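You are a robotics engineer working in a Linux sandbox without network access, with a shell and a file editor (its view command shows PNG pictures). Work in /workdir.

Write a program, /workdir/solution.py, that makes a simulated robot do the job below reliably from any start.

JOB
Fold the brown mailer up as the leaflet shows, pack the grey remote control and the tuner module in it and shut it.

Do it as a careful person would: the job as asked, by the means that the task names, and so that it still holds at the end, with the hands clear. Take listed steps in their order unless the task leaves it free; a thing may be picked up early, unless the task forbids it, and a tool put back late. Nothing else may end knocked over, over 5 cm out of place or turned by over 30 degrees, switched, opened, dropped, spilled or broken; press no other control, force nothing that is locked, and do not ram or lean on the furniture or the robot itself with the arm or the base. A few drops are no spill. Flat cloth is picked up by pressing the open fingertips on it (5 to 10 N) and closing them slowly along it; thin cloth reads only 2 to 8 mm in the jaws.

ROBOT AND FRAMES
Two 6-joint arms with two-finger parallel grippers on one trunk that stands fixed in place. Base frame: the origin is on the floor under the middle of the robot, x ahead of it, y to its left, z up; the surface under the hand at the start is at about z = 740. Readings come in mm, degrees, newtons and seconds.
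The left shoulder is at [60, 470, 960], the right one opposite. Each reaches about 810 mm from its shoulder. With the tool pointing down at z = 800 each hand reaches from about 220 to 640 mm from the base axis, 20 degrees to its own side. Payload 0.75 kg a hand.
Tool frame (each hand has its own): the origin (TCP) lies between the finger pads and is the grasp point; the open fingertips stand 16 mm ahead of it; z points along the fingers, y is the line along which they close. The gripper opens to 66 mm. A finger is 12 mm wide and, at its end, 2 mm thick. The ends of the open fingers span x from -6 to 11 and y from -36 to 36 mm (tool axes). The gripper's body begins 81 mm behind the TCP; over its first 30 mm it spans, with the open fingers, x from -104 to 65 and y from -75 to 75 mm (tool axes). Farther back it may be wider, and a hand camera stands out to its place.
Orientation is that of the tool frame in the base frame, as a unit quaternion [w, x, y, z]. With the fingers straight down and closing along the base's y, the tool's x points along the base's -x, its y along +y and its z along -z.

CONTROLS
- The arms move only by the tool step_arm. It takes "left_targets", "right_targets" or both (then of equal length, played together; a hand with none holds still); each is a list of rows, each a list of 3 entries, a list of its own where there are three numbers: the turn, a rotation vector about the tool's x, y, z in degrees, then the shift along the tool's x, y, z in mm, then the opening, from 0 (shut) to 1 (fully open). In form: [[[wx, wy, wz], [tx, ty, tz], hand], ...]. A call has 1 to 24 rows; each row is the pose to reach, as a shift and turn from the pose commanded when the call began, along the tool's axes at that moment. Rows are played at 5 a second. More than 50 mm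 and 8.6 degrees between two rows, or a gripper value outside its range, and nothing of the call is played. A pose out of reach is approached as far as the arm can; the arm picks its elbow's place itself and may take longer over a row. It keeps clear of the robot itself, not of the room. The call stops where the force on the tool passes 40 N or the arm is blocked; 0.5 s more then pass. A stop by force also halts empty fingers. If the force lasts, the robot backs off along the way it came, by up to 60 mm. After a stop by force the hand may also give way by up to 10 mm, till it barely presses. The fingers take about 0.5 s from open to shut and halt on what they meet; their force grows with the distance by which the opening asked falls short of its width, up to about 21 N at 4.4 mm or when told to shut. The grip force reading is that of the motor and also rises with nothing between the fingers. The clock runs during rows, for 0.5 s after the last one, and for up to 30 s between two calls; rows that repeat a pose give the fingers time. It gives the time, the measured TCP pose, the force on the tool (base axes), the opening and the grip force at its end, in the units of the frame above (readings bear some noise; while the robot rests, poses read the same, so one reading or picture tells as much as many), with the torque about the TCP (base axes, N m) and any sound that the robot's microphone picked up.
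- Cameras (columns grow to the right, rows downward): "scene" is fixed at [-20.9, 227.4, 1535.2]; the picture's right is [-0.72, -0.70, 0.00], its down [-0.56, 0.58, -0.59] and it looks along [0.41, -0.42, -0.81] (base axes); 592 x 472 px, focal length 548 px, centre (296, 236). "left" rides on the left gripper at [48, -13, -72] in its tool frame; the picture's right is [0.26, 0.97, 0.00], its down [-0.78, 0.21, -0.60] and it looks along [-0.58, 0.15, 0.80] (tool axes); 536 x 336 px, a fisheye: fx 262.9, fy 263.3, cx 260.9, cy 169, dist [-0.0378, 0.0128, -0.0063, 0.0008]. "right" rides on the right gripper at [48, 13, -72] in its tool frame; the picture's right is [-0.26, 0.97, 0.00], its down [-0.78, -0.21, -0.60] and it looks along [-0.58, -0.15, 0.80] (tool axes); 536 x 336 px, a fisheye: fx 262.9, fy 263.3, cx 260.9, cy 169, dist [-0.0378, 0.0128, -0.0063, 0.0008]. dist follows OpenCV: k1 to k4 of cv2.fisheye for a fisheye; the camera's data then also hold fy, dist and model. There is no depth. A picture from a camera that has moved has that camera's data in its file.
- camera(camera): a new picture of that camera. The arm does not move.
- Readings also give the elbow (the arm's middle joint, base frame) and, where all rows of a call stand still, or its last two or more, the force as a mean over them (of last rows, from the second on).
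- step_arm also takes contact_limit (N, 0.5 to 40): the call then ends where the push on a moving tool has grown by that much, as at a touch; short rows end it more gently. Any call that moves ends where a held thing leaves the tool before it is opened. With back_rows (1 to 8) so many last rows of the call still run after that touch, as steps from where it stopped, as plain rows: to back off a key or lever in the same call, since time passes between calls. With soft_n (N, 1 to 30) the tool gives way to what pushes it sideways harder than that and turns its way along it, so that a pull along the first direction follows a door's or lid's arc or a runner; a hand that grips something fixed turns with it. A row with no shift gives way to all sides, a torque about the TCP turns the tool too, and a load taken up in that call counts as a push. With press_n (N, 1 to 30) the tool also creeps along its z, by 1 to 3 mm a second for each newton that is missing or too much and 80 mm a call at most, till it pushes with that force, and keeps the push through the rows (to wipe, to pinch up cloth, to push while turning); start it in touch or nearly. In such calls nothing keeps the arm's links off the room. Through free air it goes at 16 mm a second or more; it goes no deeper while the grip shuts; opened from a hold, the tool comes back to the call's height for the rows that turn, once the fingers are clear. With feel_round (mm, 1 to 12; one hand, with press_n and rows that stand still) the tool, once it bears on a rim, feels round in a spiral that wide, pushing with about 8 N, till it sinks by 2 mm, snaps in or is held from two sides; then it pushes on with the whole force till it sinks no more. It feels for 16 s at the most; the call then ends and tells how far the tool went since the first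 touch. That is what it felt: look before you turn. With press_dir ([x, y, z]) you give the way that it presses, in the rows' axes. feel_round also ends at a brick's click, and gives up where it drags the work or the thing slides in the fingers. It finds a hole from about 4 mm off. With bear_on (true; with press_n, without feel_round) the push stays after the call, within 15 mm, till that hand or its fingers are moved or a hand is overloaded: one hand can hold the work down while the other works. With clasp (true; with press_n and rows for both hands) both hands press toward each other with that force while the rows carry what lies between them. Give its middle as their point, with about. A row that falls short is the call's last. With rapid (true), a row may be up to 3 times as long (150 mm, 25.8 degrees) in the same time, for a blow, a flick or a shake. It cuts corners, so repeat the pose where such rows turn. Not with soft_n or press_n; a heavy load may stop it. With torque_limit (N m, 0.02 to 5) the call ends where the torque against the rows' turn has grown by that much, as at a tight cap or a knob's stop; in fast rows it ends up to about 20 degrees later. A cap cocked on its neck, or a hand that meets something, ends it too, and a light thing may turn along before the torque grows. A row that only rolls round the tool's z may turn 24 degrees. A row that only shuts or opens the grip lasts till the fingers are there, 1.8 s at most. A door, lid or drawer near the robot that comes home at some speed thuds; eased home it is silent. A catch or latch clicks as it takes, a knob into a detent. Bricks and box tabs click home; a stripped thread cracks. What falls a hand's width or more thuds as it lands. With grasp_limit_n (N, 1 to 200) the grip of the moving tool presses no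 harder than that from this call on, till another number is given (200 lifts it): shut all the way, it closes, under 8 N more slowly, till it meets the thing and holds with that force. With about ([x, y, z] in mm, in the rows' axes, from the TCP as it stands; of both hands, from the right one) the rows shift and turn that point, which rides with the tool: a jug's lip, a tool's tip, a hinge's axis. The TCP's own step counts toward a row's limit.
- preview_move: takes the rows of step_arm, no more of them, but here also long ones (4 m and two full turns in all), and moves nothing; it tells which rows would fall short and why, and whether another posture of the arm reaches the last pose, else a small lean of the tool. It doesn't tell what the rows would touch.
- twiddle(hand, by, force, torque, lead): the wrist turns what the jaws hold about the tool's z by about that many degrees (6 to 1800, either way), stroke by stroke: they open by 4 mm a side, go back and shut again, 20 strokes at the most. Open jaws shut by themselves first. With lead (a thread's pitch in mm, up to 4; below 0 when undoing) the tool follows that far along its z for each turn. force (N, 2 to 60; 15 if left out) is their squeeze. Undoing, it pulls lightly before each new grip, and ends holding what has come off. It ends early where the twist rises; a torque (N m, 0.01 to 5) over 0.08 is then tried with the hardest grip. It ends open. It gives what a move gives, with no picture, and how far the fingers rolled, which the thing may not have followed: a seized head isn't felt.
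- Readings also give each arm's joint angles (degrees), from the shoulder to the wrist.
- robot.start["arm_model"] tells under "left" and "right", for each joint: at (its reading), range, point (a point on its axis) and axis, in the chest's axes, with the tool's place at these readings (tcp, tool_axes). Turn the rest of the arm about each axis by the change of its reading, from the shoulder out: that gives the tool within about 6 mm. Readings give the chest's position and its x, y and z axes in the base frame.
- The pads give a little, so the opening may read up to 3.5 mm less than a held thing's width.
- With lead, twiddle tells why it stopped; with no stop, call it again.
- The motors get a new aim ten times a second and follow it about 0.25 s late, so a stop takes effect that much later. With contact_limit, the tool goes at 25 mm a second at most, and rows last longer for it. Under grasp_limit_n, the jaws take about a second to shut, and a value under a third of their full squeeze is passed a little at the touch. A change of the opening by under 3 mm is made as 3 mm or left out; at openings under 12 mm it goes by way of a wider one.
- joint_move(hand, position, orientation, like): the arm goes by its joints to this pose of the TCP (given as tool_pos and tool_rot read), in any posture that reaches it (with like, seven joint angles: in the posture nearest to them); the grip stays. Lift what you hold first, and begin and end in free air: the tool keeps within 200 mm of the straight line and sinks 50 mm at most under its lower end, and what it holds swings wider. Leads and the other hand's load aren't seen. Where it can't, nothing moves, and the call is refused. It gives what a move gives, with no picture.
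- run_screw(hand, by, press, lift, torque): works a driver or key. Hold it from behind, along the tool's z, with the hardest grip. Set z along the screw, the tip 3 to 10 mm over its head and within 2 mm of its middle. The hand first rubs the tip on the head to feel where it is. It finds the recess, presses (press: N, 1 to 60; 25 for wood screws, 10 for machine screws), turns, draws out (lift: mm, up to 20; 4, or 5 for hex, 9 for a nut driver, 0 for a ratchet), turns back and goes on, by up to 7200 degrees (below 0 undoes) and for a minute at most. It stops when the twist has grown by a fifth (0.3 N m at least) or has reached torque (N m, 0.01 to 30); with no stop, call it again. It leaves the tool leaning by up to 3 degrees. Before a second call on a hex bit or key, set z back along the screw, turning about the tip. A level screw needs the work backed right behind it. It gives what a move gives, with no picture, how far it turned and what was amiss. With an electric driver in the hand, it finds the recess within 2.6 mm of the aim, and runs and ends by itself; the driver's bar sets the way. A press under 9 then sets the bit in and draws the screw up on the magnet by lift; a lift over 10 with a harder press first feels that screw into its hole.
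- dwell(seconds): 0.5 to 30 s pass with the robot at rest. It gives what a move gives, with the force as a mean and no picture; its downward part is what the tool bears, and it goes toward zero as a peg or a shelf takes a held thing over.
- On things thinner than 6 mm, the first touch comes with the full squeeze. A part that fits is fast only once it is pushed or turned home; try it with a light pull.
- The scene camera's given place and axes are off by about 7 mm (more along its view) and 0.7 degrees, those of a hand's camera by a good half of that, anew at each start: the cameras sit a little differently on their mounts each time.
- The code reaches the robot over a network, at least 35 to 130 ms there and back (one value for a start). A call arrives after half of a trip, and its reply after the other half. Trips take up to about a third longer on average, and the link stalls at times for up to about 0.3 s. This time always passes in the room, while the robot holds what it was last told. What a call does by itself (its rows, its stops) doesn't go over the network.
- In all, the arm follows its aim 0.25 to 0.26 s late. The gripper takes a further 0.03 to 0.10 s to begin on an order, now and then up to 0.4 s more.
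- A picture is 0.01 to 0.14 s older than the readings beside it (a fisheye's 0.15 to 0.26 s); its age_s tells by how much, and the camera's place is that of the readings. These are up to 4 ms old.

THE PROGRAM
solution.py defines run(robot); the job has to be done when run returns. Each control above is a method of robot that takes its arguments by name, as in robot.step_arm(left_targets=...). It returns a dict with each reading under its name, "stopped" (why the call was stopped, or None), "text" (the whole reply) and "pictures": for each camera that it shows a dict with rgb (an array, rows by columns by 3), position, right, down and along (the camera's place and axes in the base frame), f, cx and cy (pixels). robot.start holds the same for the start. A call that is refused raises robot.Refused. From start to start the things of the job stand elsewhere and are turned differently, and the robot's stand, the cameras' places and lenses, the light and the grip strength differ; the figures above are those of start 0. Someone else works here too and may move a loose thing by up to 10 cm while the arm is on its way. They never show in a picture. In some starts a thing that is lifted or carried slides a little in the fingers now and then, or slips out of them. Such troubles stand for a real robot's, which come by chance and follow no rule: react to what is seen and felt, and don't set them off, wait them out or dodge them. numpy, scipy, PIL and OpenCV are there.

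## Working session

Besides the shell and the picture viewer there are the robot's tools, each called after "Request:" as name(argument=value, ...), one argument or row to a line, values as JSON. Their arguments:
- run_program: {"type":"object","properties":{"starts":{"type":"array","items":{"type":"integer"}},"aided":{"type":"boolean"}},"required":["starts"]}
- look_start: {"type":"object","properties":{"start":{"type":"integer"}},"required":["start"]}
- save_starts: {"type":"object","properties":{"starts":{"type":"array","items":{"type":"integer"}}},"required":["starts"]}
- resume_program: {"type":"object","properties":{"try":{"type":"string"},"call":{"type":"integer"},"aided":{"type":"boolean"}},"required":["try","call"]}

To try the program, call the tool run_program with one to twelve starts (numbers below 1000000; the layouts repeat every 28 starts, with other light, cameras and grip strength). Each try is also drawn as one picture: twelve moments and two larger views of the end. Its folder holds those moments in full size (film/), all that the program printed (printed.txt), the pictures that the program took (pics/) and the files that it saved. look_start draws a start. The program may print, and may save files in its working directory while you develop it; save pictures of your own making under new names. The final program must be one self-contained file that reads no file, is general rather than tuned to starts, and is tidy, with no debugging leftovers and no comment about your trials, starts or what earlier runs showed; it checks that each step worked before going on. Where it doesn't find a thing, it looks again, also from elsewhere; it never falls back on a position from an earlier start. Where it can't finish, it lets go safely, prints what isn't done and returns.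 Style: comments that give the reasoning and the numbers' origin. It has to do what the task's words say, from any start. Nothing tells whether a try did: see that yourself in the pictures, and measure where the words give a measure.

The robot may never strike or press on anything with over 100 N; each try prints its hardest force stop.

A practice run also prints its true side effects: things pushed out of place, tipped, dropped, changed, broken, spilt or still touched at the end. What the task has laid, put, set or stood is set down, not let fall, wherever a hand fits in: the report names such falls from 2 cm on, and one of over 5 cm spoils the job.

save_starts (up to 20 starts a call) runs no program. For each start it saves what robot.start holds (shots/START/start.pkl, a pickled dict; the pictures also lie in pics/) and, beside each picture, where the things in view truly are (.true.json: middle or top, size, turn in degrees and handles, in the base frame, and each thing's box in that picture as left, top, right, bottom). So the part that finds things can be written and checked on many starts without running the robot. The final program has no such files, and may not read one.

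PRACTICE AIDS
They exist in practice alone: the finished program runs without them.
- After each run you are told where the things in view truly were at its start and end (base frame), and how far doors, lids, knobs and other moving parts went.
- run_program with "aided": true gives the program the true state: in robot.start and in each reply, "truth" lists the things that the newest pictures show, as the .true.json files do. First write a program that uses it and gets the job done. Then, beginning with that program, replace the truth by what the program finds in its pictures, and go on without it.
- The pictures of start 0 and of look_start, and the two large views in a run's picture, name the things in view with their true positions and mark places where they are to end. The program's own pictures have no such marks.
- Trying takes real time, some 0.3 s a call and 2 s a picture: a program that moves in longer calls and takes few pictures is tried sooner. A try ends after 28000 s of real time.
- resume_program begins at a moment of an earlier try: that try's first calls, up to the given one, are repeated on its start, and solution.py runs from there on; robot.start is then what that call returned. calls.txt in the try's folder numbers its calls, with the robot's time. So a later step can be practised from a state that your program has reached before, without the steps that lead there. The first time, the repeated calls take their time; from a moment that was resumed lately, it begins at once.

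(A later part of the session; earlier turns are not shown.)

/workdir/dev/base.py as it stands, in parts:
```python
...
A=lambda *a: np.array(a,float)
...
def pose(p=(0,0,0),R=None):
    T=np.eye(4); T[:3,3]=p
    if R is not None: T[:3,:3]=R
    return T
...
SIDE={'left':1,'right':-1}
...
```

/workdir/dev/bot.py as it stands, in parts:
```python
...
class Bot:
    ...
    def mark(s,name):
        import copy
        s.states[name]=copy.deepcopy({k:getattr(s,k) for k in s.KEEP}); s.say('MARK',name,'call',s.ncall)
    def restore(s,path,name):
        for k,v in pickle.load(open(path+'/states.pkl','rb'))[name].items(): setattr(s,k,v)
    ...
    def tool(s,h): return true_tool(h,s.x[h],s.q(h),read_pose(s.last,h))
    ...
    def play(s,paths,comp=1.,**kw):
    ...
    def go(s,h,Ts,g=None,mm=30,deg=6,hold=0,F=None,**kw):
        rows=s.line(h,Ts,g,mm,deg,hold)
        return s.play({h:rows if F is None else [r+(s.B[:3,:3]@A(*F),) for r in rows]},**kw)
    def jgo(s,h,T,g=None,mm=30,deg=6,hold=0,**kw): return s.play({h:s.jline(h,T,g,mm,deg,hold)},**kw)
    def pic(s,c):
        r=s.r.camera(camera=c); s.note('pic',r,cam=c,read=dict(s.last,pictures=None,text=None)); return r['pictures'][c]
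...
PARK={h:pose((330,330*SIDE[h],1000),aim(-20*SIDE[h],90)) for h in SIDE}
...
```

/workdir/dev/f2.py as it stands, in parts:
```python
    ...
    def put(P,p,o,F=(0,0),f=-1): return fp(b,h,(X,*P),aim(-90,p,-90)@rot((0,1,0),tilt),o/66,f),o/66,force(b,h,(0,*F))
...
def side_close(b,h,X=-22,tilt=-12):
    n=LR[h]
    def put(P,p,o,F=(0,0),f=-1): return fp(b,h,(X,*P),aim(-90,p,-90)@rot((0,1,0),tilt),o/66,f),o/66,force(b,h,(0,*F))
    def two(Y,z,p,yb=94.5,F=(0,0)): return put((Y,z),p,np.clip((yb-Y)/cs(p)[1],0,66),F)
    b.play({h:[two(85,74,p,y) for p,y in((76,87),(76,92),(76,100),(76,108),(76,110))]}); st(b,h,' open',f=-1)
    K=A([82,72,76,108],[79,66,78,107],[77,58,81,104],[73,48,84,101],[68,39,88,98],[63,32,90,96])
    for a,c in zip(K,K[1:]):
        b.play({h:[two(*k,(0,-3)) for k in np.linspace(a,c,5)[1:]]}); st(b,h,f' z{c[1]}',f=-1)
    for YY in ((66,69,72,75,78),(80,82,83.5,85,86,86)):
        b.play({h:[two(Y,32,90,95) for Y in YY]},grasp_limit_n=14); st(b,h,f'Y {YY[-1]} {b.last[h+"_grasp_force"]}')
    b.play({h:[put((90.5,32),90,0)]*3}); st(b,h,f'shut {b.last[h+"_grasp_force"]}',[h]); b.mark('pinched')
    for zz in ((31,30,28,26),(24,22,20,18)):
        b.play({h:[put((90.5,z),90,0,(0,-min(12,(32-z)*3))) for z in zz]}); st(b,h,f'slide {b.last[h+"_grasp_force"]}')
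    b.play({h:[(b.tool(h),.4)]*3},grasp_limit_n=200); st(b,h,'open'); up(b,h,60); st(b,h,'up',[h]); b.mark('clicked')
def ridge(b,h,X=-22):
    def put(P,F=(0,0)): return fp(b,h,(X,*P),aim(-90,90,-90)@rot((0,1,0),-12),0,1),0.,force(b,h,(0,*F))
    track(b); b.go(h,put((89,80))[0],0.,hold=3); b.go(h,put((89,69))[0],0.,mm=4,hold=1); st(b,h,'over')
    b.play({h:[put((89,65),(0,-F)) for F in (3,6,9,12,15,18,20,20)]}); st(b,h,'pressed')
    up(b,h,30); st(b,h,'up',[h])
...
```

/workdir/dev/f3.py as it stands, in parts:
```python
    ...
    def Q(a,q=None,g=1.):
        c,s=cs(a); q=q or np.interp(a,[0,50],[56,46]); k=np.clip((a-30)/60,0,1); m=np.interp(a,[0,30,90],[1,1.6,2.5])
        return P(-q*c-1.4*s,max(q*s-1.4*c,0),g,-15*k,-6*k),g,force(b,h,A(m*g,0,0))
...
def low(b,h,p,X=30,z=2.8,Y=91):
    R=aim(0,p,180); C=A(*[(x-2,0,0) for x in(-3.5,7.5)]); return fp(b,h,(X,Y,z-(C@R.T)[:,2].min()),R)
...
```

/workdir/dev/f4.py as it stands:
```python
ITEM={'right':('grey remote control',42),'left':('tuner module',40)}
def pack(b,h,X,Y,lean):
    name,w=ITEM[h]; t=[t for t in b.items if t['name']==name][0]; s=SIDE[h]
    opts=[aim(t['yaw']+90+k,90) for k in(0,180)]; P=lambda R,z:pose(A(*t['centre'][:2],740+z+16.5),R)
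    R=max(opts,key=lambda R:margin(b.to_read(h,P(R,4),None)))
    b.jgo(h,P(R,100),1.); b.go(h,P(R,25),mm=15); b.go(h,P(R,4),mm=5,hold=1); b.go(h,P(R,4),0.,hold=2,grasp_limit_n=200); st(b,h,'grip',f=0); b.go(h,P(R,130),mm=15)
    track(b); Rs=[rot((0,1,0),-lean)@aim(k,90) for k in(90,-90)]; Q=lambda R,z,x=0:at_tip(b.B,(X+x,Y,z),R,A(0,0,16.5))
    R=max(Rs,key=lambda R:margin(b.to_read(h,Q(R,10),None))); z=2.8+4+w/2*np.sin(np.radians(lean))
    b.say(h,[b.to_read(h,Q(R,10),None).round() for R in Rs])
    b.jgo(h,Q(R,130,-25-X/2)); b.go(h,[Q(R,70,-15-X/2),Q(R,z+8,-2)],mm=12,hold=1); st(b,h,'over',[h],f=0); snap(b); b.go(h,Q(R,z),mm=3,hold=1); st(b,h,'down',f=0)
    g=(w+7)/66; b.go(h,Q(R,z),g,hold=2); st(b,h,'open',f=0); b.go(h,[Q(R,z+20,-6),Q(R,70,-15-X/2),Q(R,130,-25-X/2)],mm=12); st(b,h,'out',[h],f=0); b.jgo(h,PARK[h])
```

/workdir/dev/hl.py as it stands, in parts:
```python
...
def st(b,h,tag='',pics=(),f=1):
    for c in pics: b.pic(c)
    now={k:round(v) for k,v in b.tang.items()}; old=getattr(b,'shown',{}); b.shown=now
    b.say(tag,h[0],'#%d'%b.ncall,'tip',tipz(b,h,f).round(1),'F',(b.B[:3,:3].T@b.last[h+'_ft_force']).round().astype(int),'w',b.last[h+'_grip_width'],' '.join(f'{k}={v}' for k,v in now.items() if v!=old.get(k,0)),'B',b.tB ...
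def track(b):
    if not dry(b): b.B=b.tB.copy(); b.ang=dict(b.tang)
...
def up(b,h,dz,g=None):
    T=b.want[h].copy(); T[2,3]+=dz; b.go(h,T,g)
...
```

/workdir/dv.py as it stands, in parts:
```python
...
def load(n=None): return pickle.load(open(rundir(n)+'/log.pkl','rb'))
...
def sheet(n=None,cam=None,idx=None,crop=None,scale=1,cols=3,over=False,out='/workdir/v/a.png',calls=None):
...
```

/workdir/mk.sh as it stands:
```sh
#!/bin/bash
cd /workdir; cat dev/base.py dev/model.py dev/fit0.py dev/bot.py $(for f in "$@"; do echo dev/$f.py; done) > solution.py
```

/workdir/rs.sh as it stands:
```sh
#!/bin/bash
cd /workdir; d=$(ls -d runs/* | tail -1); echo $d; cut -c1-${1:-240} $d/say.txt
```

```bash
cd /workdir; python3 - <<'E'
s=open('dev/f2.py').read()
a=s.index("    K=A([82,72"); e=s.index("    b.play({h:[(b.tool(h),.4)]*3}")
s=s[:a]+'''    K=A([85,74,76,110],[76,72,78,104],[75,64,80,100],[77,58,82,96],[80,54,86,95],[83,52,90,94],[86,51,90,94],[90.5,51,90,90.5])
    for a,c in zip(K,K[1:]):
        b.play({h:[two(*k,(0,-4*(k[0]<81))) for k in np.linspace(a,c,5)[1:]]}); st(b,h,f' z{c[1]} {b.last[h+"_grasp_force"]}',f=-1)
    b.mark('pinched')
    for zz in ((50,48,46,44),(42,39,36,33),(30,27,24,21)):
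        b.play({h:[put((90.5,z),90,0,(0,-min(12,(51-z)*3))) for z in zz]}); st(b,h,f'slide {b.last[h+"_grasp_force"]}')
'''+s[e:]
open('dev/f2.py','w').write(s)
E
cat > dev/m.py <<'E'
def main(b):
    b.restore('/workdir/runs/058_start10','risen'); b.ang.update(b.tang); h,o='left','right'; track(b)
    side_close(b,h)
E
./mk.sh hl f1 f2 f3 f4 m; python3 dry.py 10 58 risen | grep -v innerL; python3 - <<'E'
from dv import *
for e in load(58)[29:42]:
    B=e['tB']; print(e['ncall'],B[:2,3].round(1),round(np.degrees(np.arctan2(B[1,0],B[0,0])),1),[e['tool'][h][:3,3].round() for h in SIDE],e['r'].get('right_joint angles'))
E
```

```text
245 ['side_close:467', 'main:544'] 4 lbody/tuck:2@3 
dry ok 13 calls
265 [387.  -6.] -3.0 [array([330., 331., 998.]), array([ 356., -100.,  862.])] [63.4, 25.7, 0.0, 100.7, -44.7, 50.4, -81.7]
266 [387.  -6.] -3.0 [array([329., 331., 999.]), array([ 345., -314.,  985.])] [31.5, -4.0, 0.0, 109.3, -5.9, 75.7, 0.2]
267 [387.  -6.] -3.0 [array([329., 331., 999.]), array([ 330., -330., 1000.])] [27.4, -7.7, 0.0, 110.4, -1.0, 79.3, 11.8]
268 [387.  -6.] -3.0 [array([329., 331., 999.]), array([ 371., -352.,  855.])] [20.6, 9.3, 0.0, 120.2, -0.7, 52.4, 27.6]
269 [387.  -6.] -3.0 [array([329., 331., 999.]), array([ 371., -352.,  781.])] [20.6, 20.1, 0.0, 123.1, -0.7, 38.7, 28.0]
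270 [387.  -6.] -3.0 [array([329., 331., 999.]), array([ 371., -352.,  760.])] [20.6, 23.5, 0.0, 123.4, -0.7, 35.0, 28.1]
271 [387.  -6.] -3.0 [array([329., 332., 999.]), array([ 370., -352.,  759.])] [20.6, 23.6, 0.0, 123.4, -0.7, 35.0, 28.2]
272 [387.  -6.] -3.0 [array([329., 332., 999.]), array([ 368., -352.,  884.])] [20.8, 5.7, 0.0, 118.5, -0.7, 58.1, 27.8]
273 [299. 146.] -7.0 [array([328., 332., 999.]), array([364.,  -5., 882.])] [62.8, 41.2, 0.0, 64.1, -20.8, 70.2, -13.8]
274 [299. 164.] -13.0 [array([328., 332., 999.]), array([405., -10., 774.])] [58.8, 53.5, 0.0, 62.3, -22.3, 59.0, -13.6]
275 [299. 164.] -13.0 [array([328., 332., 999.]), array([405., -10., 774.])] None
276 [299. 168.] -15.0 [array([328., 332., 999.]), array([406.,  -9., 767.])] [58.7, 54.5, 0.0, 61.7, -22.3, 58.4, -13.6]
277 [302. 168.] -16.0 [array([328., 332., 999.]), array([407.,  -8., 768.])] [58.7, 54.5, 0.0, 61.7, -22.4, 58.2, -13.0]
```

Request:
resume_program(
  try="058_start10",
  call=241,
  aided=true,
)

```text
start 10: the program ran to its end; ended at 475 s after 14 calls; force stops 0; side effects: mailer is still touched; mailer right side is still touched; mailer right inner is still touched; mailer left inner is still touched; picture: runs/059_start10/film.png
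truly, at the start (base frame, mm): brown mailer middle [372.0, -4.0, 741.0], turned -90.0 degrees; grey remote control middle [371.0, -353.0, 749.0], turned 87.0 degrees; brown mailer inside top [376.0, -3.0, 743.0], turned -90.0 degrees; tuner module middle [395.0, 300.0, 748.0], turned 51.0 degrees; brown mailer right front ear middle [287.0, -119.0, 741.0], turned to -0.0 degrees (shut 90.0, open 0.0); brown mailer right outer wall middle [372.0, -128.0, 741.0], turned to -0.0 degrees (shut 90.0, open 0.0); brown mailer right wall top middle [373.0, -161.0, 741.0], turned to 0.0 degrees (shut 90.0, open 0.0); brown mailer right inner wall middle [373.0, -195.0, 741.0], turned to 0.0 degrees (shut 90.0, open 0.0); brown mailer left front ear middle [285.0, 111.0, 741.0], turned to -0.0 degrees (shut 90.0, open 0.0); brown mailer front wall middle [285.0, -4.0, 741.0], turned to 0.0 degrees (shut 90.0, open 0.0); brown mailer left outer wall middle [371.0, 120.0, 741.0], turned to -0.0 degrees (shut 90.0, open 0.0); brown mailer right back ear middle [458.0, -118.0, 741.0], turned to 0.0 degrees (shut 90.0, open 0.0); brown mailer left wall top middle [370.0, 154.0, 741.0], turned to 0.0 degrees (shut 90.0, open 0.0); brown mailer left inner wall middle [370.0, 188.0, 741.0], turned to 0.0 degrees (shut 90.0, open 0.0); brown mailer back wall middle [459.0, -3.0, 741.0], turned to -0.0 degrees (shut 90.0, open 0.0); brown mailer left back ear middle [456.0, 112.0, 741.0], turned to 0.0 degrees (shut 90.0, open 0.0)
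truly, at the end (base frame, mm): brown mailer middle [389.0, -11.0, 745.0], turned -96.0 degrees; brown mailer inside top [393.0, -12.0, 746.0], turned -96.0 degrees; tuner module middle [395.0, 300.0, 748.0], turned 51.0 degrees; brown mailer right outer wall middle [380.0, -105.0, 772.0], turned to 89.6 degrees (shut 90.0, open 0.0); brown mailer right inner wall middle [381.0, -99.0, 773.0], turned to 95.7 degrees (shut 90.0, open 0.0); brown mailer right back ear middle [414.0, -105.0, 772.0], turned to 89.5 degrees (shut 90.0, open 0.0); brown mailer left inner wall middle [398.0, 79.0, 819.0], turned to 36.3 degrees (shut 90.0, open 0.0); brown mailer right wall top middle [380.0, -103.0, 803.0], turned to 84.7 degrees (shut 90.0, open 0.0); brown mailer left wall top middle [401.0, 108.0, 805.0], turned to 60.3 degrees (shut 90.0, open 0.0); brown mailer left front ear middle [365.0, 82.0, 779.0], turned to 85.4 degrees (shut 90.0, open 0.0); brown mailer left outer wall middle [400.0, 96.0, 776.0], turned to 59.8 degrees (shut 90.0, open 0.0); brown mailer left back ear middle [431.0, 75.0, 779.0], turned to 87.4 degrees (shut 90.0, open 0.0); brown mailer left lid wing middle [463.0, 82.0, 865.0], turned to 0.0 degrees (shut 90.0, open 0.0); brown mailer back wall middle [447.0, -18.0, 776.0], turned to 86.6 degrees (shut 90.0, open 0.0); brown mailer front wall middle [331.0, -7.0, 775.0], turned to 86.7 degrees (shut 90.0, open 0.0); brown mailer right lid wing middle [443.0, -126.0, 857.0], turned to 0.0 degrees (shut 90.0, open 0.0)
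truly, parts that move: brown mailer right front ear turns from 90 (shut) to 0 (open) degrees: -0 at the start, -0 to 89.9 on the way, 89.5 at the end; brown mailer right outer wall turns from 90 (shut) to 0 (open) degrees: -0 at the start, -0 to 90.3 on the way, 89.6 at the end; brown mailer right wall top turns from 90 (shut) to 0 (open) degrees: 0 at the start, 0 to 84.8 on the way, 84.7 at the end; brown mailer right inner wall turns from 90 (shut) to 0 (open) degrees: 0 at the start, 0 to 95.7 on the way, 95.7 at the end; brown mailer left front ear turns from 90 (shut) to 0 (open) degrees: -0 at the start, -0 to 90.2 on the way, 85.4 at the end; brown mailer front wall turns from 90 (shut) to 0 (open) degrees: 0 at the start, 0 to 86.7 on the way, 86.7 at the end; brown mailer left outer wall turns from 90 (shut) to 0 (open) degrees: -0 at the start, -0 to 90.5 on the way, 59.8 at the end; brown mailer right back ear turns from 90 (shut) to 0 (open) degrees: 0 at the start, 0 to 89.9 on the way, 89.5 at the end
```

```bash
cd /workdir; ./rs.sh 130
```

```text
runs/059_start10
 open l #242 tip [-21.3  82.8  77.5] F [ 5 -4  1] w 26.9 fearL=90 outerL=90 topL=18 innerL=42 fearR=90 outerR=90 topR=85 innerR=96
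 z72.0 0.1 l #243 tip [-21.3  78.5  71. ] F [-3  6  7] w 29.7 topL=37 innerL=48 back=87 B [386. -13.] -3
 z64.0 0.6 l #244 tip [-21.3  76.3  62.7] F [-1  4  7] w 27.2 topL=68 innerL=45 B [386. -13.] -3
STOP stopped in row 4 (left hand): the held thing left the tool; the commanded pose is now the measured one
 z58.0 1.7 l #245 tip [-23.4  77.7  55.7] F [-2  3  0] w 19.9 fearL=89 outerL=88 topL=90 innerL=42 front=87 bearL=89 B [386. -13.]
 z54.0 3.6 l #246 tip [-23.4  79.1  53.3] F [-5  7  8] w 16.8 outerL=89 topL=98 innerL=45 B [386. -13.] -3
 z52.0 7.5 l #247 tip [-21.4  82.3  51.5] F [-5  8  3] w 13.2 innerL=63 B [387. -14.] -4
 z51.0 11.8 l #248 tip [-20.9  81.9  51.6] F [ 0 -3  8] w 12.9  B [388. -14.] -4
 z51.0 20.4 l #249 tip [-21.1  82.2  51.7] F [-2  1  1] w 12.6  B [388. -14.] -4
MARK pinched call 249
slide 19.1 l #250 tip [-20.8  96.9  50.4] F [ 2 -1 28] w 12.6  B [387. -14.] -4
slide 19.9 l #251 tip [-20.4  96.7  45.5] F [-3  5 31] w 14.3  B [387. -14.] -4
slide 19.4 l #252 tip [-19.1  96.4  35.2] F [-2  5 32] w 17.9  B [387. -14.] -4
open l #253 tip [-21.3 100.7  30.7] F [ 1 -1 -1] w 27.4 topL=96 innerL=57 B [389. -11.] -6
up l #255 tip [-21.1 101.3  90.4] F [ 0 -2 -5] w 25.5 fearL=85 outerL=60 topL=60 innerL=36 bearL=88 B [389. -11.] -6
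MARK clicked call 255
```

```bash
cd /workdir; python3 - <<'E'
s=open('dev/f2.py').read()
a=s.index("    K=A([85,74"); e=s.index("    b.play({h:[(b.tool(h),.4)]*3}")
s=s[:a]+'''    K=A([85,74,110,68],[80,75,104,61],[70,76,100,57],[58,74,97,54],[60,62,96,50],[67,50,95,45],[75,42,95,41],[82,38,95,38],[90.4,37,90.5,37])
    def both(y,z,y2,z2): return put((y,z),90-np.degrees(np.arctan2(z-z2,y2-y)),np.hypot(z-z2,y2-y))
    for a,c in zip(K,K[1:]):
        b.play({h:[both(*k) for k in np.linspace(a,c,5)[1:]]}); st(b,h,f' {c[:2]} {b.last[h+"_grasp_force"]}',f=-1)
    b.mark('pinched')
    for zz in ((36,35,33,31),(29,27,25,23),(21,19,17,15)):
        b.play({h:[put((90.5,z),90,0,(0,-min(12,(37-z)*3))) for z in zz]},grasp_limit_n=14); st(b,h,f'slide {b.last[h+"_grasp_force"]}')
'''+s[e:]
open('dev/f2.py','w').write(s)
E
./mk.sh hl f1 f2 f3 f4 m; python3 dry.py 10 58 risen | grep -v innerL
```

```text
242 ['side_close:468', 'main:545'] 5  margin 8
243 ['side_close:468', 'main:545'] 4  margin 7
244 ['side_close:468', 'main:545'] 4  margin 8
245 ['side_close:468', 'main:545'] 4  margin 12
dry ok 14 calls
```

Request:
resume_program(
  try="058_start10",
  call=241,
  aided=true,
)

```text
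start 10: the program ran to its end; ended at 476 s after 15 calls; force stops 0; side effects: mailer is still touched; mailer right side is still touched; mailer right inner is still touched; mailer left roll is still touched; mailer left inner is still touched; picture: runs/060_start10/film.png
truly, at the start (base frame, mm): brown mailer middle [372.0, -4.0, 741.0], turned -90.0 degrees; grey remote control middle [371.0, -353.0, 749.0], turned 87.0 degrees; brown mailer inside top [376.0, -3.0, 743.0], turned -90.0 degrees; tuner module middle [395.0, 300.0, 748.0], turned 51.0 degrees; brown mailer right front ear middle [287.0, -119.0, 741.0], turned to -0.0 degrees (shut 90.0, open 0.0); brown mailer right outer wall middle [372.0, -128.0, 741.0], turned to -0.0 degrees (shut 90.0, open 0.0); brown mailer right wall top middle [373.0, -161.0, 741.0], turned to 0.0 degrees (shut 90.0, open 0.0); brown mailer right inner wall middle [373.0, -195.0, 741.0], turned to 0.0 degrees (shut 90.0, open 0.0); brown mailer left front ear middle [285.0, 111.0, 741.0], turned to -0.0 degrees (shut 90.0, open 0.0); brown mailer front wall middle [285.0, -4.0, 741.0], turned to 0.0 degrees (shut 90.0, open 0.0); brown mailer left outer wall middle [371.0, 120.0, 741.0], turned to -0.0 degrees (shut 90.0, open 0.0); brown mailer right back ear middle [458.0, -118.0, 741.0], turned to 0.0 degrees (shut 90.0, open 0.0); brown mailer left wall top middle [370.0, 154.0, 741.0], turned to 0.0 degrees (shut 90.0, open 0.0); brown mailer left inner wall middle [370.0, 188.0, 741.0], turned to 0.0 degrees (shut 90.0, open 0.0); brown mailer back wall middle [459.0, -3.0, 741.0], turned to -0.0 degrees (shut 90.0, open 0.0); brown mailer left back ear middle [456.0, 112.0, 741.0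], turned to 0.0 degrees (shut 90.0, open 0.0)
truly, at the end (base frame, mm): brown mailer middle [386.0, -13.0, 741.0], turned -93.0 degrees; brown mailer inside top [390.0, -13.0, 743.0], turned -93.0 degrees; tuner module middle [395.0, 300.0, 748.0], turned 51.0 degrees; brown mailer right outer wall middle [381.0, -106.0, 772.0], turned to 89.6 degrees (shut 90.0, open 0.0); brown mailer right inner wall middle [381.0, -99.0, 773.0], turned to 95.6 degrees (shut 90.0, open 0.0); brown mailer right back ear middle [414.0, -104.0, 772.0], turned to 89.5 degrees (shut 90.0, open 0.0); brown mailer left wall top middle [392.0, 89.0, 805.0], turned to 33.0 degrees (shut 90.0, open 0.0); brown mailer left inner wall middle [390.0, 59.0, 799.0], turned to 83.1 degrees (shut 90.0, open 0.0); brown mailer right wall top middle [381.0, -103.0, 803.0], turned to 84.8 degrees (shut 90.0, open 0.0); brown mailer left front ear middle [358.0, 80.0, 772.0], turned to 88.2 degrees (shut 90.0, open 0.0); brown mailer left outer wall middle [391.0, 86.0, 772.0], turned to 80.6 degrees (shut 90.0, open 0.0); brown mailer left back ear middle [424.0, 76.0, 772.0], turned to 88.3 degrees (shut 90.0, open 0.0); brown mailer left lid wing middle [456.0, 88.0, 858.0], turned to 0.0 degrees (shut 90.0, open 0.0); brown mailer back wall middle [444.0, -16.0, 772.0], turned to 86.8 degrees (shut 90.0, open 0.0); brown mailer front wall middle [328.0, -9.0, 772.0], turned to 86.3 degrees (shut 90.0, open 0.0); brown mailer right lid wing middle [444.0, -121.0, 858.0], turned to 0.0 degrees (shut 90.0, open 0.0)
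truly, parts that move: brown mailer right front ear turns from 90 (shut) to 0 (open) degrees: -0 at the start, -0 to 89.6 on the way, 89.5 at the end; brown mailer right outer wall turns from 90 (shut) to 0 (open) degrees: -0 at the start, -0 to 90.1 on the way, 89.6 at the end; brown mailer right wall top turns from 90 (shut) to 0 (open) degrees: 0 at the start, 0 to 84.8 on the way, 84.8 at the end; brown mailer right inner wall turns from 90 (shut) to 0 (open) degrees: 0 at the start, 0 to 95.6 on the way, 95.6 at the end; brown mailer left front ear turns from 90 (shut) to 0 (open) degrees: -0 at the start, -0 to 90.2 on the way, 88.2 at the end; brown mailer front wall turns from 90 (shut) to 0 (open) degrees: 0 at the start, 0 to 86.8 on the way, 86.3 at the end; brown mailer left outer wall turns from 90 (shut) to 0 (open) degrees: -0 at the start, -0 to 90.5 on the way, 80.6 at the end; brown mailer right back ear turns from 90 (shut) to 0 (open) degrees: 0 at the start, 0 to 89.6 on the way, 89.5 at the end
```

```bash
cd /workdir; ./rs.sh 130
```

```text
runs/060_start10
 open l #242 tip [-21.3  82.8  77.5] F [ 5 -4  1] w 26.9 fearL=90 outerL=90 topL=18 innerL=42 fearR=90 outerR=90 topR=85 innerR=96
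 [80. 75.] 0.0 l #243 tip [-20.8  81.9  75.7] F [ 3 -2  0] w 26.3 topL=22 back=87 B [386. -13.] -3
 [70. 76.] 0.0 l #244 tip [-18.8  74.9  75.2] F [-2  5  8] w 33.9 topL=26 innerL=47 B [386. -13.] -3
 [58. 74.] 0.1 l #245 tip [-18.3  59.4  75.8] F [-4  7  3] w 43.7 topL=30 innerL=50 B [386. -13.] -3
 [60. 62.] 0.5 l #246 tip [-18.7  59.6  65.3] F [-3  5  4] w 38.1 topL=33 innerL=67 B [386. -13.] -3
 [67. 50.] 1.5 l #247 tip [-19.1  67.9  52. ] F [-3  6  4] w 27.4 topL=31 innerL=100 front=87 B [386. -13.] -3
 [75. 42.] 0.7 l #248 tip [-18.7  76.4  44.2] F [-5  7  5] w 19.9 fearL=89 outerL=89 topL=29 innerL=124 bearL=89 B [386. -13.] -3
 [82. 38.] 4.9 l #249 tip [-19.4  79.3  41.7] F [-2  5  6] w 15.1 fearL=90 outerL=90 innerL=132 bearL=90 B [386. -13.] -3
 [90.4 37. ] 20.1 l #250 tip [-19.   81.7  41.1] F [ 3 -5  7] w 12.3 topL=37 innerL=130 B [386. -13.] -3
MARK pinched call 250
slide 10.6 l #251 tip [-25.1  96.4  25.2] F [ 4 -4 10] w 8.7 topL=57 innerL=122 B [386. -13.] -3
slide 11.4 l #252 tip [-27.6  96.8  18.4] F [ 2 -3 13] w 9.0 topL=60 innerL=120 B [386. -13.] -3
slide 11.2 l #253 tip [-28.5  96.8  10.4] F [ 2 -2 13] w 9.0 topL=61 innerL=119 B [386. -13.] -3
open l #254 tip [-29.7 110.4   5.2] F [ 3 -4  2] w 26.9 topL=55 innerL=120 front=86 B [386. -13.] -3
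up l #256 tip [-31.8 107.   63.8] F [ 1 -1 -4] w 26.9 fearL=88 outerL=81 topL=33 innerL=83 bearL=88 B [386. -13.] -3
MARK clicked call 256
```

```bash
cd /workdir; python3 - <<'E'
s=open('dev/f2.py').read()
s=s.replace("[80,75,104,61],[70,76,100,57],[58,74,97,54],[60,62,96,50]","[80,68,107,62],[76,56,104,52],[69,46,99,44],[58,68,98,54],[60,60,96,50]")
s=s.replace("((36,35,33,31),(29,27,25,23),(21,19,17,15))","((36,35,33,31),(29,27,25,23))").replace("b.play({h:[(b.tool(h),.4)]*3},grasp_limit_n=200)","b.play({h:[(b.tool(h)@pose((0,0,-3)),.4)]*3},grasp_limit_n=200)")
open('dev/f2.py','w').write(s)
E
cat > dev/m.py <<'E'
def main(b):
    b.restore('/workdir/runs/058_start10','risen'); b.ang.update(b.tang); h,o='left','right'; track(b)
    side_close(b,h); ridge(b,h); b.mark('seated'); b.ang.update(outerL=90,topL=85,innerL=95)
    up(b,h,60); b.jgo(h,PARK[h]); b.go(o,b.want[o],.45,hold=2); b.go(o,[low(b,o,53,6,40,89),low(b,o,56,-12,110,89)],mm=12); st(b,o,'free'); b.jgo(o,PARK[o]); b.mark('free')
E
./mk.sh hl f1 f2 f3 f4 m; python3 dry.py 10 58 risen | grep -v innerL
```

```text
257 ['ridge:475', 'main:545'] 4 lbody/tuck:3@2 
258 ['ridge:476', 'main:545'] 8 lbody/tuck:3@0 
259 ['up:359', 'ridge:477'] 3 lbody/tuck:4@0 
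263 ['main:546'] 3 rroot/front:0@0 rbody/front:4@0 rbody/outerR:4@0 
dry ok 24 calls
```

Request:
resume_program(
  try="058_start10",
  call=241,
  aided=true,
)

```text
start 10: the program ran to its end; ended at 496 s after 26 calls; force stops 0; side effects: none; picture: runs/061_start10/film.png
truly, at the start (base frame, mm): brown mailer middle [372.0, -4.0, 741.0], turned -90.0 degrees; grey remote control middle [371.0, -353.0, 749.0], turned 87.0 degrees; brown mailer inside top [376.0, -3.0, 743.0], turned -90.0 degrees; tuner module middle [395.0, 300.0, 748.0], turned 51.0 degrees; brown mailer right front ear middle [287.0, -119.0, 741.0], turned to -0.0 degrees (shut 90.0, open 0.0); brown mailer right outer wall middle [372.0, -128.0, 741.0], turned to -0.0 degrees (shut 90.0, open 0.0); brown mailer right wall top middle [373.0, -161.0, 741.0], turned to 0.0 degrees (shut 90.0, open 0.0); brown mailer right inner wall middle [373.0, -195.0, 741.0], turned to 0.0 degrees (shut 90.0, open 0.0); brown mailer left front ear middle [285.0, 111.0, 741.0], turned to -0.0 degrees (shut 90.0, open 0.0); brown mailer front wall middle [285.0, -4.0, 741.0], turned to 0.0 degrees (shut 90.0, open 0.0); brown mailer left outer wall middle [371.0, 120.0, 741.0], turned to -0.0 degrees (shut 90.0, open 0.0); brown mailer right back ear middle [458.0, -118.0, 741.0], turned to 0.0 degrees (shut 90.0, open 0.0); brown mailer left wall top middle [370.0, 154.0, 741.0], turned to 0.0 degrees (shut 90.0, open 0.0); brown mailer left inner wall middle [370.0, 188.0, 741.0], turned to 0.0 degrees (shut 90.0, open 0.0); brown mailer back wall middle [459.0, -3.0, 741.0], turned to -0.0 degrees (shut 90.0, open 0.0); brown mailer left back ear middle [456.0, 112.0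, 741.0], turned to 0.0 degrees (shut 90.0, open 0.0)
truly, at the end (base frame, mm): brown mailer middle [388.0, -4.0, 741.0], turned -93.0 degrees; grey remote control middle [371.0, -353.0, 749.0], turned 87.0 degrees; brown mailer inside top [392.0, -5.0, 743.0], turned -93.0 degrees; tuner module middle [395.0, 300.0, 748.0], turned 51.0 degrees; lens brush middle [325.0, 377.0, 789.0], turned -90.0 degrees; air blower middle [400.0, 377.0, 796.0], turned -90.0 degrees; swab tube middle [475.0, 377.0, 785.0], turned -90.0 degrees; brown mailer right lid wing middle [445.0, -112.0, 858.0], turned to 0.0 degrees (shut 90.0, open 0.0); brown mailer left wall top middle [395.0, 127.0, 792.0], turned to 57.2 degrees (shut 90.0, open 0.0); brown mailer left lid wing middle [456.0, 97.0, 858.0], turned to 0.0 degrees (shut 90.0, open 0.0); brown mailer left inner wall middle [393.0, 102.0, 814.0], turned to 33.7 degrees (shut 90.0, open 0.0); screen cleaner middle [550.0, 377.0, 792.0], turned -90.0 degrees; brown mailer right wall top middle [383.0, -95.0, 803.0], turned to 84.1 degrees (shut 90.0, open 0.0); brown mailer left outer wall middle [394.0, 108.0, 765.0], turned to 50.3 degrees (shut 90.0, open 0.0); brown mailer right outer wall middle [383.0, -98.0, 772.0], turned to 89.5 degrees (shut 90.0, open 0.0); brown mailer left front ear middle [360.0, 90.0, 772.0], turned to 84.3 degrees (shut 90.0, open 0.0)
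truly, parts that move: brown mailer right front ear turns from 90 (shut) to 0 (open) degrees: -0 at the start, -0 to 89.6 on the way, 89.5 at the end; brown mailer right outer wall turns from 90 (shut) to 0 (open) degrees: -0 at the start, -0 to 90.1 on the way, 89.5 at the end; brown mailer right wall top turns from 90 (shut) to 0 (open) degrees: 0 at the start, 0 to 84.8 on the way, 84.1 at the end; brown mailer right inner wall turns from 90 (shut) to 0 (open) degrees: 0 at the start, 0 to 95.6 on the way, 95.1 at the end; brown mailer left front ear turns from 90 (shut) to 0 (open) degrees: -0 at the start, -0 to 90.2 on the way, 84.3 at the end; brown mailer front wall turns from 90 (shut) to 0 (open) degrees: 0 at the start, 0 to 87.2 on the way, 87.2 at the end; brown mailer left outer wall turns from 90 (shut) to 0 (open) degrees: -0 at the start, -0 to 90.5 on the way, 50.3 at the end; brown mailer right back ear turns from 90 (shut) to 0 (open) degrees: 0 at the start, 0 to 89.6 on the way, 89.5 at the end
```

```bash
cd /workdir; ./rs.sh 130
```

```text
runs/061_start10
 open l #242 tip [-21.3  82.8  77.5] F [ 5 -4  1] w 26.9 fearL=90 outerL=90 topL=18 innerL=42 fearR=90 outerR=90 topR=85 innerR=96
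 [80. 68.] 0.3 l #243 tip [-21.1  79.3  72.5] F [-3  5  8] w 26.9 topL=32 innerL=48 back=87 B [386. -13.] -3
 [76. 56.] 0.5 l #244 tip [-21.4  73.3  59.2] F [-2  5  6] w 26.9 topL=76 innerL=45 B [386. -13.] -3
 [69. 46.] 0.7 l #245 tip [-22.   66.9  47.7] F [-4  7  3] w 30.2 fearL=89 outerL=88 topL=91 innerL=41 bearL=89 B [386. -13.] -3
 [58. 68.] 1.2 l #246 tip [-22.7  59.7  63.7] F [ 5 -6 -4] w 43.1 outerL=84 topL=69 innerL=34 front=87 B [386. -13.] -3
 [60. 60.] 0.6 l #247 tip [-22.6  59.5  60.9] F [-4  6  3] w 37.5 fearL=90 outerL=90 topL=70 innerL=33 bearL=90 B [386. -13.] -3
 [67. 50.] 1.3 l #248 tip [-21.2  67.9  51.5] F [-6  7  5] w 27.7 topL=88 innerL=39 B [386. -13.] -3
 [75. 42.] 2.6 l #249 tip [-20.8  73.8  44.3] F [-4  7  6] w 20.7 topL=99 innerL=49 B [386. -13.] -3
 [82. 38.] 10.1 l #250 tip [-20.4  77.8  43. ] F [-4  6  7] w 16.5 innerL=60 B [386. -13.] -3
 [90.4 37. ] 20.2 l #251 tip [-20.4  78.   43. ] F [ 2 -5 10] w 16.2 topL=98 B [386. -13.] -3
MARK pinched call 251
slide 12.8 l #252 tip [-20.7  96.5  40.6] F [ 1 -1 24] w 16.8 topL=99 B [386. -13.] -3
slide 12.7 l #253 tip [-21.9  96.4  31.6] F [ 0 -1 24] w 20.2  B [386. -13.] -3
open l #254 tip [-28.3  99.5  28.6] F [ 4 -7 -4] w 26.6 fearL=89 outerL=89 topL=95 bearL=89 B [385. -12.] -3
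up l #256 tip [-25.5 100.2  88.8] F [ 0 -1 -4] w 26.0 fearL=85 outerL=58 topL=61 innerL=34 bearL=87 B [385. -12.] -3
MARK clicked call 256
over l #258 tip [-22.2  89.8  68.5] F [ 0 -1  3] w 0.0 outerL=49 topL=74 innerL=41 B [385. -12.] -3
pressed l #259 tip [-22.9  90.   64.7] F [ 5 -1 24] w 0.0 fearL=86 topL=72 innerL=46 B [385. -12.] -3
up l #261 tip [-24.8  90.   89. ] F [ 1 -2 -5] w 0.0 fearL=84 outerL=51 topL=59 innerL=34 bearL=85 B [385. -12.] -3
MARK seated call 261
free r #265 tip [-12.4  74.8 110.1] F [ 0  0 -5] w 29.4 outerL=50 topL=57 topR=84 innerR=95 lid=0 B [388.  -4.] -3
MARK free call 267
```

```bash
cd /workdir; python3 - <<'E'
s=open('dev/f2.py').read()
a=s.index("    K=A([85,74"); e=s.index("    b.play({h:[(b.tool(h)@pose")
s=s[:a]+'''    K=A([85,74,110,68],[79,66,107,60],[75,56,104,52],[68,40,98,40],[65,29,96,33],[73,28.5,95,32],[80,30.5,95,32],[87,33,95,32])
    def both(y,z,y2,z2): return put((y,z),90-np.degrees(np.arctan2(z-z2,y2-y)),np.hypot(z-z2,y2-y))
    for a,c in zip(K,K[1:]):
        b.play({h:[both(*k) for k in np.linspace(a,c,5)[1:]]}); st(b,h,f' {c[:2]} {b.last[h+"_grasp_force"]}',f=-1)
    b.play({h:[put((90.5,32),p,0) for p in(83,83,86,90,90)]}); st(b,h,f'shut {b.last[h+"_grasp_force"]}'); b.mark('pinched')
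    for zz in ((31,30,28,26),(24,22,20,18)):
        b.play({h:[put((90.5,z),90,0,(0,-min(12,(32-z)*3))) for z in zz]},grasp_limit_n=14); st(b,h,f'slide {b.last[h+"_grasp_force"]}')
'''+s[e:]
open('dev/f2.py','w').write(s)
E
./mk.sh hl f1 f2 f3 f4 m; python3 dry.py 10 58 risen | grep -v innerL
```

```text
256 ['ridge:475', 'main:545'] 4 lbody/tuck:3@2 
257 ['ridge:476', 'main:545'] 8 lbody/tuck:3@0 
258 ['up:359', 'ridge:477'] 3 lbody/tuck:4@0 
262 ['main:546'] 3 rroot/front:0@0 rbody/front:4@0 rbody/outerR:4@0 
dry ok 23 calls
```

Request:
resume_program(
  try="058_start10",
  call=241,
  aided=true,
)

```text
start 10: the program ran to its end; ended at 496 s after 25 calls; force stops 0; side effects: none; picture: runs/062_start10/film.png
truly, at the start (base frame, mm): brown mailer middle [372.0, -4.0, 741.0], turned -90.0 degrees; grey remote control middle [371.0, -353.0, 749.0], turned 87.0 degrees; brown mailer inside top [376.0, -3.0, 743.0], turned -90.0 degrees; tuner module middle [395.0, 300.0, 748.0], turned 51.0 degrees; brown mailer right front ear middle [287.0, -119.0, 741.0], turned to -0.0 degrees (shut 90.0, open 0.0); brown mailer right outer wall middle [372.0, -128.0, 741.0], turned to -0.0 degrees (shut 90.0, open 0.0); brown mailer right wall top middle [373.0, -161.0, 741.0], turned to 0.0 degrees (shut 90.0, open 0.0); brown mailer right inner wall middle [373.0, -195.0, 741.0], turned to 0.0 degrees (shut 90.0, open 0.0); brown mailer left front ear middle [285.0, 111.0, 741.0], turned to -0.0 degrees (shut 90.0, open 0.0); brown mailer front wall middle [285.0, -4.0, 741.0], turned to 0.0 degrees (shut 90.0, open 0.0); brown mailer left outer wall middle [371.0, 120.0, 741.0], turned to -0.0 degrees (shut 90.0, open 0.0); brown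 mailer right back ear middle [458.0, -118.0, 741.0], turned to 0.0 degrees (shut 90.0, open 0.0); brown mailer left wall top middle [370.0, 154.0, 741.0], turned to 0.0 degrees (shut 90.0, open 0.0); brown mailer left inner wall middle [370.0, 188.0, 741.0], turned to 0.0 degrees (shut 90.0, open 0.0); brown mailer back wall middle [459.0, -3.0, 741.0], turned to -0.0 degrees (shut 90.0, open 0.0); brown mailer left back ear middle [456.0, 112.0, 741.0], turned to 0.0 degrees (shut 90.0, open 0.0)
truly, at the end (base frame, mm): brown mailer middle [387.0, -6.0, 741.0], turned -93.0 degrees; grey remote control middle [371.0, -353.0, 749.0], turned 87.0 degrees; brown mailer inside top [391.0, -6.0, 743.0], turned -93.0 degrees; tuner module middle [395.0, 300.0, 748.0], turned 51.0 degrees; lens brush middle [325.0, 377.0, 789.0], turned -90.0 degrees; air blower middle [400.0, 377.0, 796.0], turned -90.0 degrees; swab tube middle [475.0, 377.0, 785.0], turned -90.0 degrees; brown mailer right lid wing middle [441.0, -113.0, 858.0], turned to 0.0 degrees (shut 90.0, open 0.0); brown mailer left lid wing middle [450.0, 95.0, 858.0], turned to 0.0 degrees (shut 90.0, open 0.0); brown mailer right wall top middle [383.0, -96.0, 803.0], turned to 83.9 degrees (shut 90.0, open 0.0); screen cleaner middle [550.0, 377.0, 792.0], turned -90.0 degrees; brown mailer left wall top middle [391.0, 84.0, 802.0], turned to 93.7 degrees (shut 90.0, open 0.0); brown mailer right outer wall middle [383.0, -100.0, 772.0], turned to 89.6 degrees (shut 90.0, open 0.0); brown mailer right inner wall middle [383.0, -93.0, 773.0], turned to 95.4 degrees (shut 90.0, open 0.0); brown mailer left front ear middle [359.0, 85.0, 771.0], turned to 89.5 degrees (shut 90.0, open 0.0); brown mailer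 left outer wall middle [391.0, 87.0, 772.0], turned to 89.6 degrees (shut 90.0, open 0.0)
truly, parts that move: brown mailer right front ear turns from 90 (shut) to 0 (open) degrees: -0 at the start, -0 to 89.6 on the way, 89.5 at the end; brown mailer right outer wall turns from 90 (shut) to 0 (open) degrees: -0 at the start, -0 to 90.1 on the way, 89.6 at the end; brown mailer right wall top turns from 90 (shut) to 0 (open) degrees: 0 at the start, 0 to 84.8 on the way, 83.9 at the end; brown mailer right inner wall turns from 90 (shut) to 0 (open) degrees: 0 at the start, 0 to 95.6 on the way, 95.4 at the end; brown mailer left front ear turns from 90 (shut) to 0 (open) degrees: -0 at the start, -0 to 90.2 on the way, 89.5 at the end; brown mailer front wall turns from 90 (shut) to 0 (open) degrees: 0 at the start, 0 to 89.4 on the way, 89.4 at the end; brown mailer left outer wall turns from 90 (shut) to 0 (open) degrees: -0 at the start, -0 to 90.5 on the way, 89.6 at the end; brown mailer right back ear turns from 90 (shut) to 0 (open) degrees: 0 at the start, 0 to 89.6 on the way, 89.5 at the end
```

```bash
cd /workdir; ./rs.sh 130
```

```text
runs/062_start10
 open l #242 tip [-21.3  82.8  77.5] F [ 5 -4  1] w 26.9 fearL=90 outerL=90 topL=18 innerL=42 fearR=90 outerR=90 topR=85 innerR=96
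 [79. 66.] 0.0 l #243 tip [-21.   78.   69.2] F [-4  5  7] w 29.4 topL=44 innerL=47 back=87 B [386. -13.] -3
 [75. 56.] 0.4 l #244 tip [-20.9  72.6  59.1] F [-2  5  6] w 29.7 topL=74 innerL=46 B [386. -13.] -3
 [68. 40.] 1.1 l #245 tip [-22.3  66.6  41.1] F [-4  7  3] w 30.0 fearL=89 outerL=88 topL=95 innerL=45 front=87 bearL=89 B [386. -
 [65. 29.] 2.1 l #246 tip [-20.9  66.4  31. ] F [-5  8  5] w 30.5 outerL=89 topL=98 innerL=52 B [386. -13.] -3
 [73.  28.5] 6.2 l #247 tip [-20.6  72.2  28.7] F [-4  8  4] w 24.1 fearL=90 outerL=90 innerL=60 bearL=91 B [386. -13.] -3
 [80.  30.5] 9.3 l #248 tip [-20.3  78.   31.3] F [ 3 -7  0] w 18.2 fearL=89 outerL=89 topL=83 innerL=83 bearL=89 B [386. -13.] -3
 [87. 33.] 9.7 l #249 tip [-20.7  84.7  32.9] F [  8 -10  -4] w 10.1 fearL=90 outerL=90 topL=69 innerL=110 bearL=90 B [386. -13.] 
shut 17.1 l #250 tip [-21.6  97.   31.4] F [-2  5  2] w 8.7 topL=79 innerL=101 B [385. -13.] -3
MARK pinched call 250
SOUND heard click, click
TEXT ['heard: click, click']
slide 10.9 l #251 tip [-24.6  97.   21.8] F [ 3  0 13] w 9.0 topL=81 innerL=100 front=89 back=88 B [385. -13.] -3
slide 11.0 l #252 tip [-26.   96.9  14. ] F [ 3 -3 12] w 9.0  B [385. -13.] -3
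open l #253 tip [-30.8 110.    9.7] F [ 1  0 -3] w 26.0 innerL=98 B [385. -13.] -3
up l #255 tip [-29.3 106.5  71.4] F [ 0 -1 -4] w 25.8 back=89 B [385. -13.] -3
MARK clicked call 255
over l #257 tip [-23.4  90.5  67.8] F [1 0 3] w 0.0  B [385. -13.] -3
pressed l #258 tip [-23.9  90.5  64.1] F [ 5 -3 27] w 0.0 topL=95 innerL=86 B [385. -13.] -3
up l #260 tip [-24.2  91.4  88.6] F [ 1  0 -5] w 0.0  B [385. -13.] -3
MARK seated call 260
free r #264 tip [-13.   74.1 108.5] F [-1 -1 -6] w 29.4 topL=94 topR=84 innerR=95 lid=-1 tuck=0 B [387.  -6.] -3
MARK free call 266
```

```bash
cd /workdir; python3 - <<'E'
s=open('dev/f4.py').read()
s=s.replace("b.jgo(h,Q(R,130,-25-X/2)); b.go(h,[Q(R,70","V=Q(R,130,-25-X/2); V[1,3]+=250*s; b.jgo(h,V); b.go(h,[Q(R,130,-25-X/2),Q(R,70").replace("st(b,h,'out',[h],f=0); b.jgo","st(b,h,'out',[h],f=0); b.go(h,V); b.jgo")
open('dev/f4.py','w').write(s)
E
cat > dev/m.py <<'E'
def main(b):
    b.restore('/workdir/runs/062_start10','free'); b.ang.update(b.tang); h,o='left','right'; track(b)
    b.items=[dict(name='grey remote control',centre=[371,-353],yaw=87),dict(name='tuner module',centre=[395,300],yaw=51)]
    pack(b,'right',22,0,20); b.mark('remote'); pack(b,'left',-18,0,0); b.pic('scene'); b.mark('packed')
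E
./mk.sh hl f1 f2 f3 f4 m; python3 dry.py 10 62 free
```

```text
272 ['pack:541', 'main:546'] 33 rbody/lid:1@32 
275 ['pack:541', 'main:546'] 4 rbody/lid:-1@2 
276 ['pack:542', 'main:546'] 3 rbody/lid:-1@0 
277 ['pack:542', 'main:546'] 12 rbody/lid:2@0 
287 ['pack:541', 'main:546'] 33 lbody/lid:2@32 margin 12
290 ['pack:541', 'main:546'] 4 lbody/lid:-0@2 margin 11
291 ['pack:542', 'main:546'] 3 lroot/front:-1@0 lbody/lid:-0@0 margin 11
292 ['pack:542', 'main:546'] 12 lroot/front:-1@0 lbody/lid:3@0 
dry ok 26 calls
```

Request:
resume_program(
  try="062_start10",
  call=266,
  aided=true,
)

```text
start 10: the program ran to its end; ended at 565 s after 31 calls; force stops 0; side effects: none; picture: runs/063_start10/film.png
truly, at the start (base frame, mm): brown mailer middle [372.0, -4.0, 741.0], turned -90.0 degrees; grey remote control middle [371.0, -353.0, 749.0], turned 87.0 degrees; brown mailer inside top [376.0, -3.0, 743.0], turned -90.0 degrees; tuner module middle [395.0, 300.0, 748.0], turned 51.0 degrees; brown mailer right front ear middle [287.0, -119.0, 741.0], turned to -0.0 degrees (shut 90.0, open 0.0); brown mailer right outer wall middle [372.0, -128.0, 741.0], turned to -0.0 degrees (shut 90.0, open 0.0); brown mailer right wall top middle [373.0, -161.0, 741.0], turned to 0.0 degrees (shut 90.0, open 0.0); brown mailer right inner wall middle [373.0, -195.0, 741.0], turned to 0.0 degrees (shut 90.0, open 0.0); brown mailer left front ear middle [285.0, 111.0, 741.0], turned to -0.0 degrees (shut 90.0, open 0.0); brown mailer front wall middle [285.0, -4.0, 741.0], turned to 0.0 degrees (shut 90.0, open 0.0); brown mailer left outer wall middle [371.0, 120.0, 741.0], turned to -0.0 degrees (shut 90.0, open 0.0); brown mailer right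 back ear middle [458.0, -118.0, 741.0], turned to 0.0 degrees (shut 90.0, open 0.0); brown mailer left wall top middle [370.0, 154.0, 741.0], turned to 0.0 degrees (shut 90.0, open 0.0); brown mailer left inner wall middle [370.0, 188.0, 741.0], turned to 0.0 degrees (shut 90.0, open 0.0); brown mailer back wall middle [459.0, -3.0, 741.0], turned to -0.0 degrees (shut 90.0, open 0.0); brown mailer left back ear middle [456.0, 112.0, 741.0], turned to 0.0 degrees (shut 90.0, open 0.0)
truly, at the end (base frame, mm): brown mailer middle [384.0, 0.0, 741.0], turned -93.0 degrees; grey remote control middle [410.0, 0.0, 752.0], turned 176.0 degrees; brown mailer inside top [388.0, 0.0, 743.0], turned -93.0 degrees; tuner module middle [367.0, -9.0, 759.0], turned 176.0 degrees; lens brush middle [325.0, 377.0, 789.0], turned -90.0 degrees; air blower middle [400.0, 377.0, 796.0], turned -90.0 degrees; swab tube middle [475.0, 377.0, 785.0], turned -90.0 degrees; brown mailer right lid wing middle [439.0, -107.0, 858.0], turned to 0.0 degrees (shut 90.0, open 0.0); screen cleaner middle [550.0, 377.0, 792.0], turned -90.0 degrees; brown mailer left wall top middle [389.0, 90.0, 802.0], turned to 93.5 degrees (shut 90.0, open 0.0); brown mailer right wall top middle [380.0, -90.0, 803.0], turned to 83.8 degrees (shut 90.0, open 0.0); brown mailer left front ear middle [357.0, 92.0, 771.0], turned to 89.5 degrees (shut 90.0, open 0.0); brown mailer left outer wall middle [389.0, 94.0, 772.0], turned to 89.6 degrees (shut 90.0, open 0.0); brown mailer right outer wall middle [380.0, -93.0, 772.0], turned to 89.6 degrees (shut 90.0, open 0.0); brown mailer left inner wall middle [389.0, 86.0, 772.0], turned to 85.8 degrees (shut 90.0, open 0.0); brown mailer right inner wall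 middle [380.0, -86.0, 773.0], turned to 95.5 degrees (shut 90.0, open 0.0)
truly, parts that move: brown mailer right front ear turns from 90 (shut) to 0 (open) degrees: -0 at the start, -0 to 89.6 on the way, 89.5 at the end; brown mailer right outer wall turns from 90 (shut) to 0 (open) degrees: -0 at the start, -0 to 90.1 on the way, 89.6 at the end; brown mailer right wall top turns from 90 (shut) to 0 (open) degrees: 0 at the start, 0 to 84.8 on the way, 83.8 at the end; brown mailer right inner wall turns from 90 (shut) to 0 (open) degrees: 0 at the start, 0 to 95.6 on the way, 95.5 at the end; brown mailer left front ear turns from 90 (shut) to 0 (open) degrees: -0 at the start, -0 to 90.2 on the way, 89.5 at the end; brown mailer front wall turns from 90 (shut) to 0 (open) degrees: 0 at the start, 0 to 89.4 on the way, 89 at the end; brown mailer left outer wall turns from 90 (shut) to 0 (open) degrees: -0 at the start, -0 to 90.5 on the way, 89.6 at the end; brown mailer right back ear turns from 90 (shut) to 0 (open) degrees: 0 at the start, 0 to 89.6 on the way, 89.5 at the end
```

```bash
cd /workdir; ./rs.sh 130; python3 -c "
from dv import *
sheet(None,cols=3,scale=.8)"
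```

```text
runs/063_start10
grip r #270 tip [ -0.9 346.5   2.7] F [0 1 4] w 41.2 fearL=90 outerL=90 topL=94 innerL=86 fearR=90 outerR=90 topR=84 innerR=95 fro
right [array([ 59.,  54.,  62., -23.,  58., -13.]), array([ 59.,  54.,  62., -23.,  58., 167.])]
over r #275 tip [18.3  3.3 18.3] F [-5 -9  2] w 41.2  B [387.  -6.] -3
down r #276 tip [20.6  0.7 14.6] F [ -7 -10   5] w 41.2 lid=-4 B [389.  -5.] -2
open r #277 tip [22.7 -0.6 14.2] F [ -6 -10   4] w 49.3 lid=-3 B [390.  -5.] -3
out r #279 tip [-15.9   4.2 121.9] F [ 1  1 -5] w 49.3 lid=-1 B [390.  -6.] -2
MARK remote call 281
grip l #285 tip [-10.7 306.6   2.5] F [ 2 -2  7] w 39.2  B [390.  -6.] -2
left [array([ 59.,  58.,  53.,  -4.,  66., 146.]), array([ 59.,  58.,  53.,  -4.,  66., -34.])]
over l #290 tip [-18.5  -4.1  23.3] F [-6  8 13] w 39.2 lid=-3 B [390.  -6.] -2
down l #291 tip [-15.7  -8.1  20.6] F [-7  9 16] w 39.5  B [391.  -7.] -3
open l #292 tip [-12.8  -9.3  20.3] F [ 0 -1 15] w 47.3 innerR=96 back=88 lid=-5 B [391.  -7.] -2
out l #294 tip [-35.4   0.6 122.1] F [ 1 -2 -4] w 47.3 back=89 lid=-2 B [384.   0.] -3
MARK packed call 297
```

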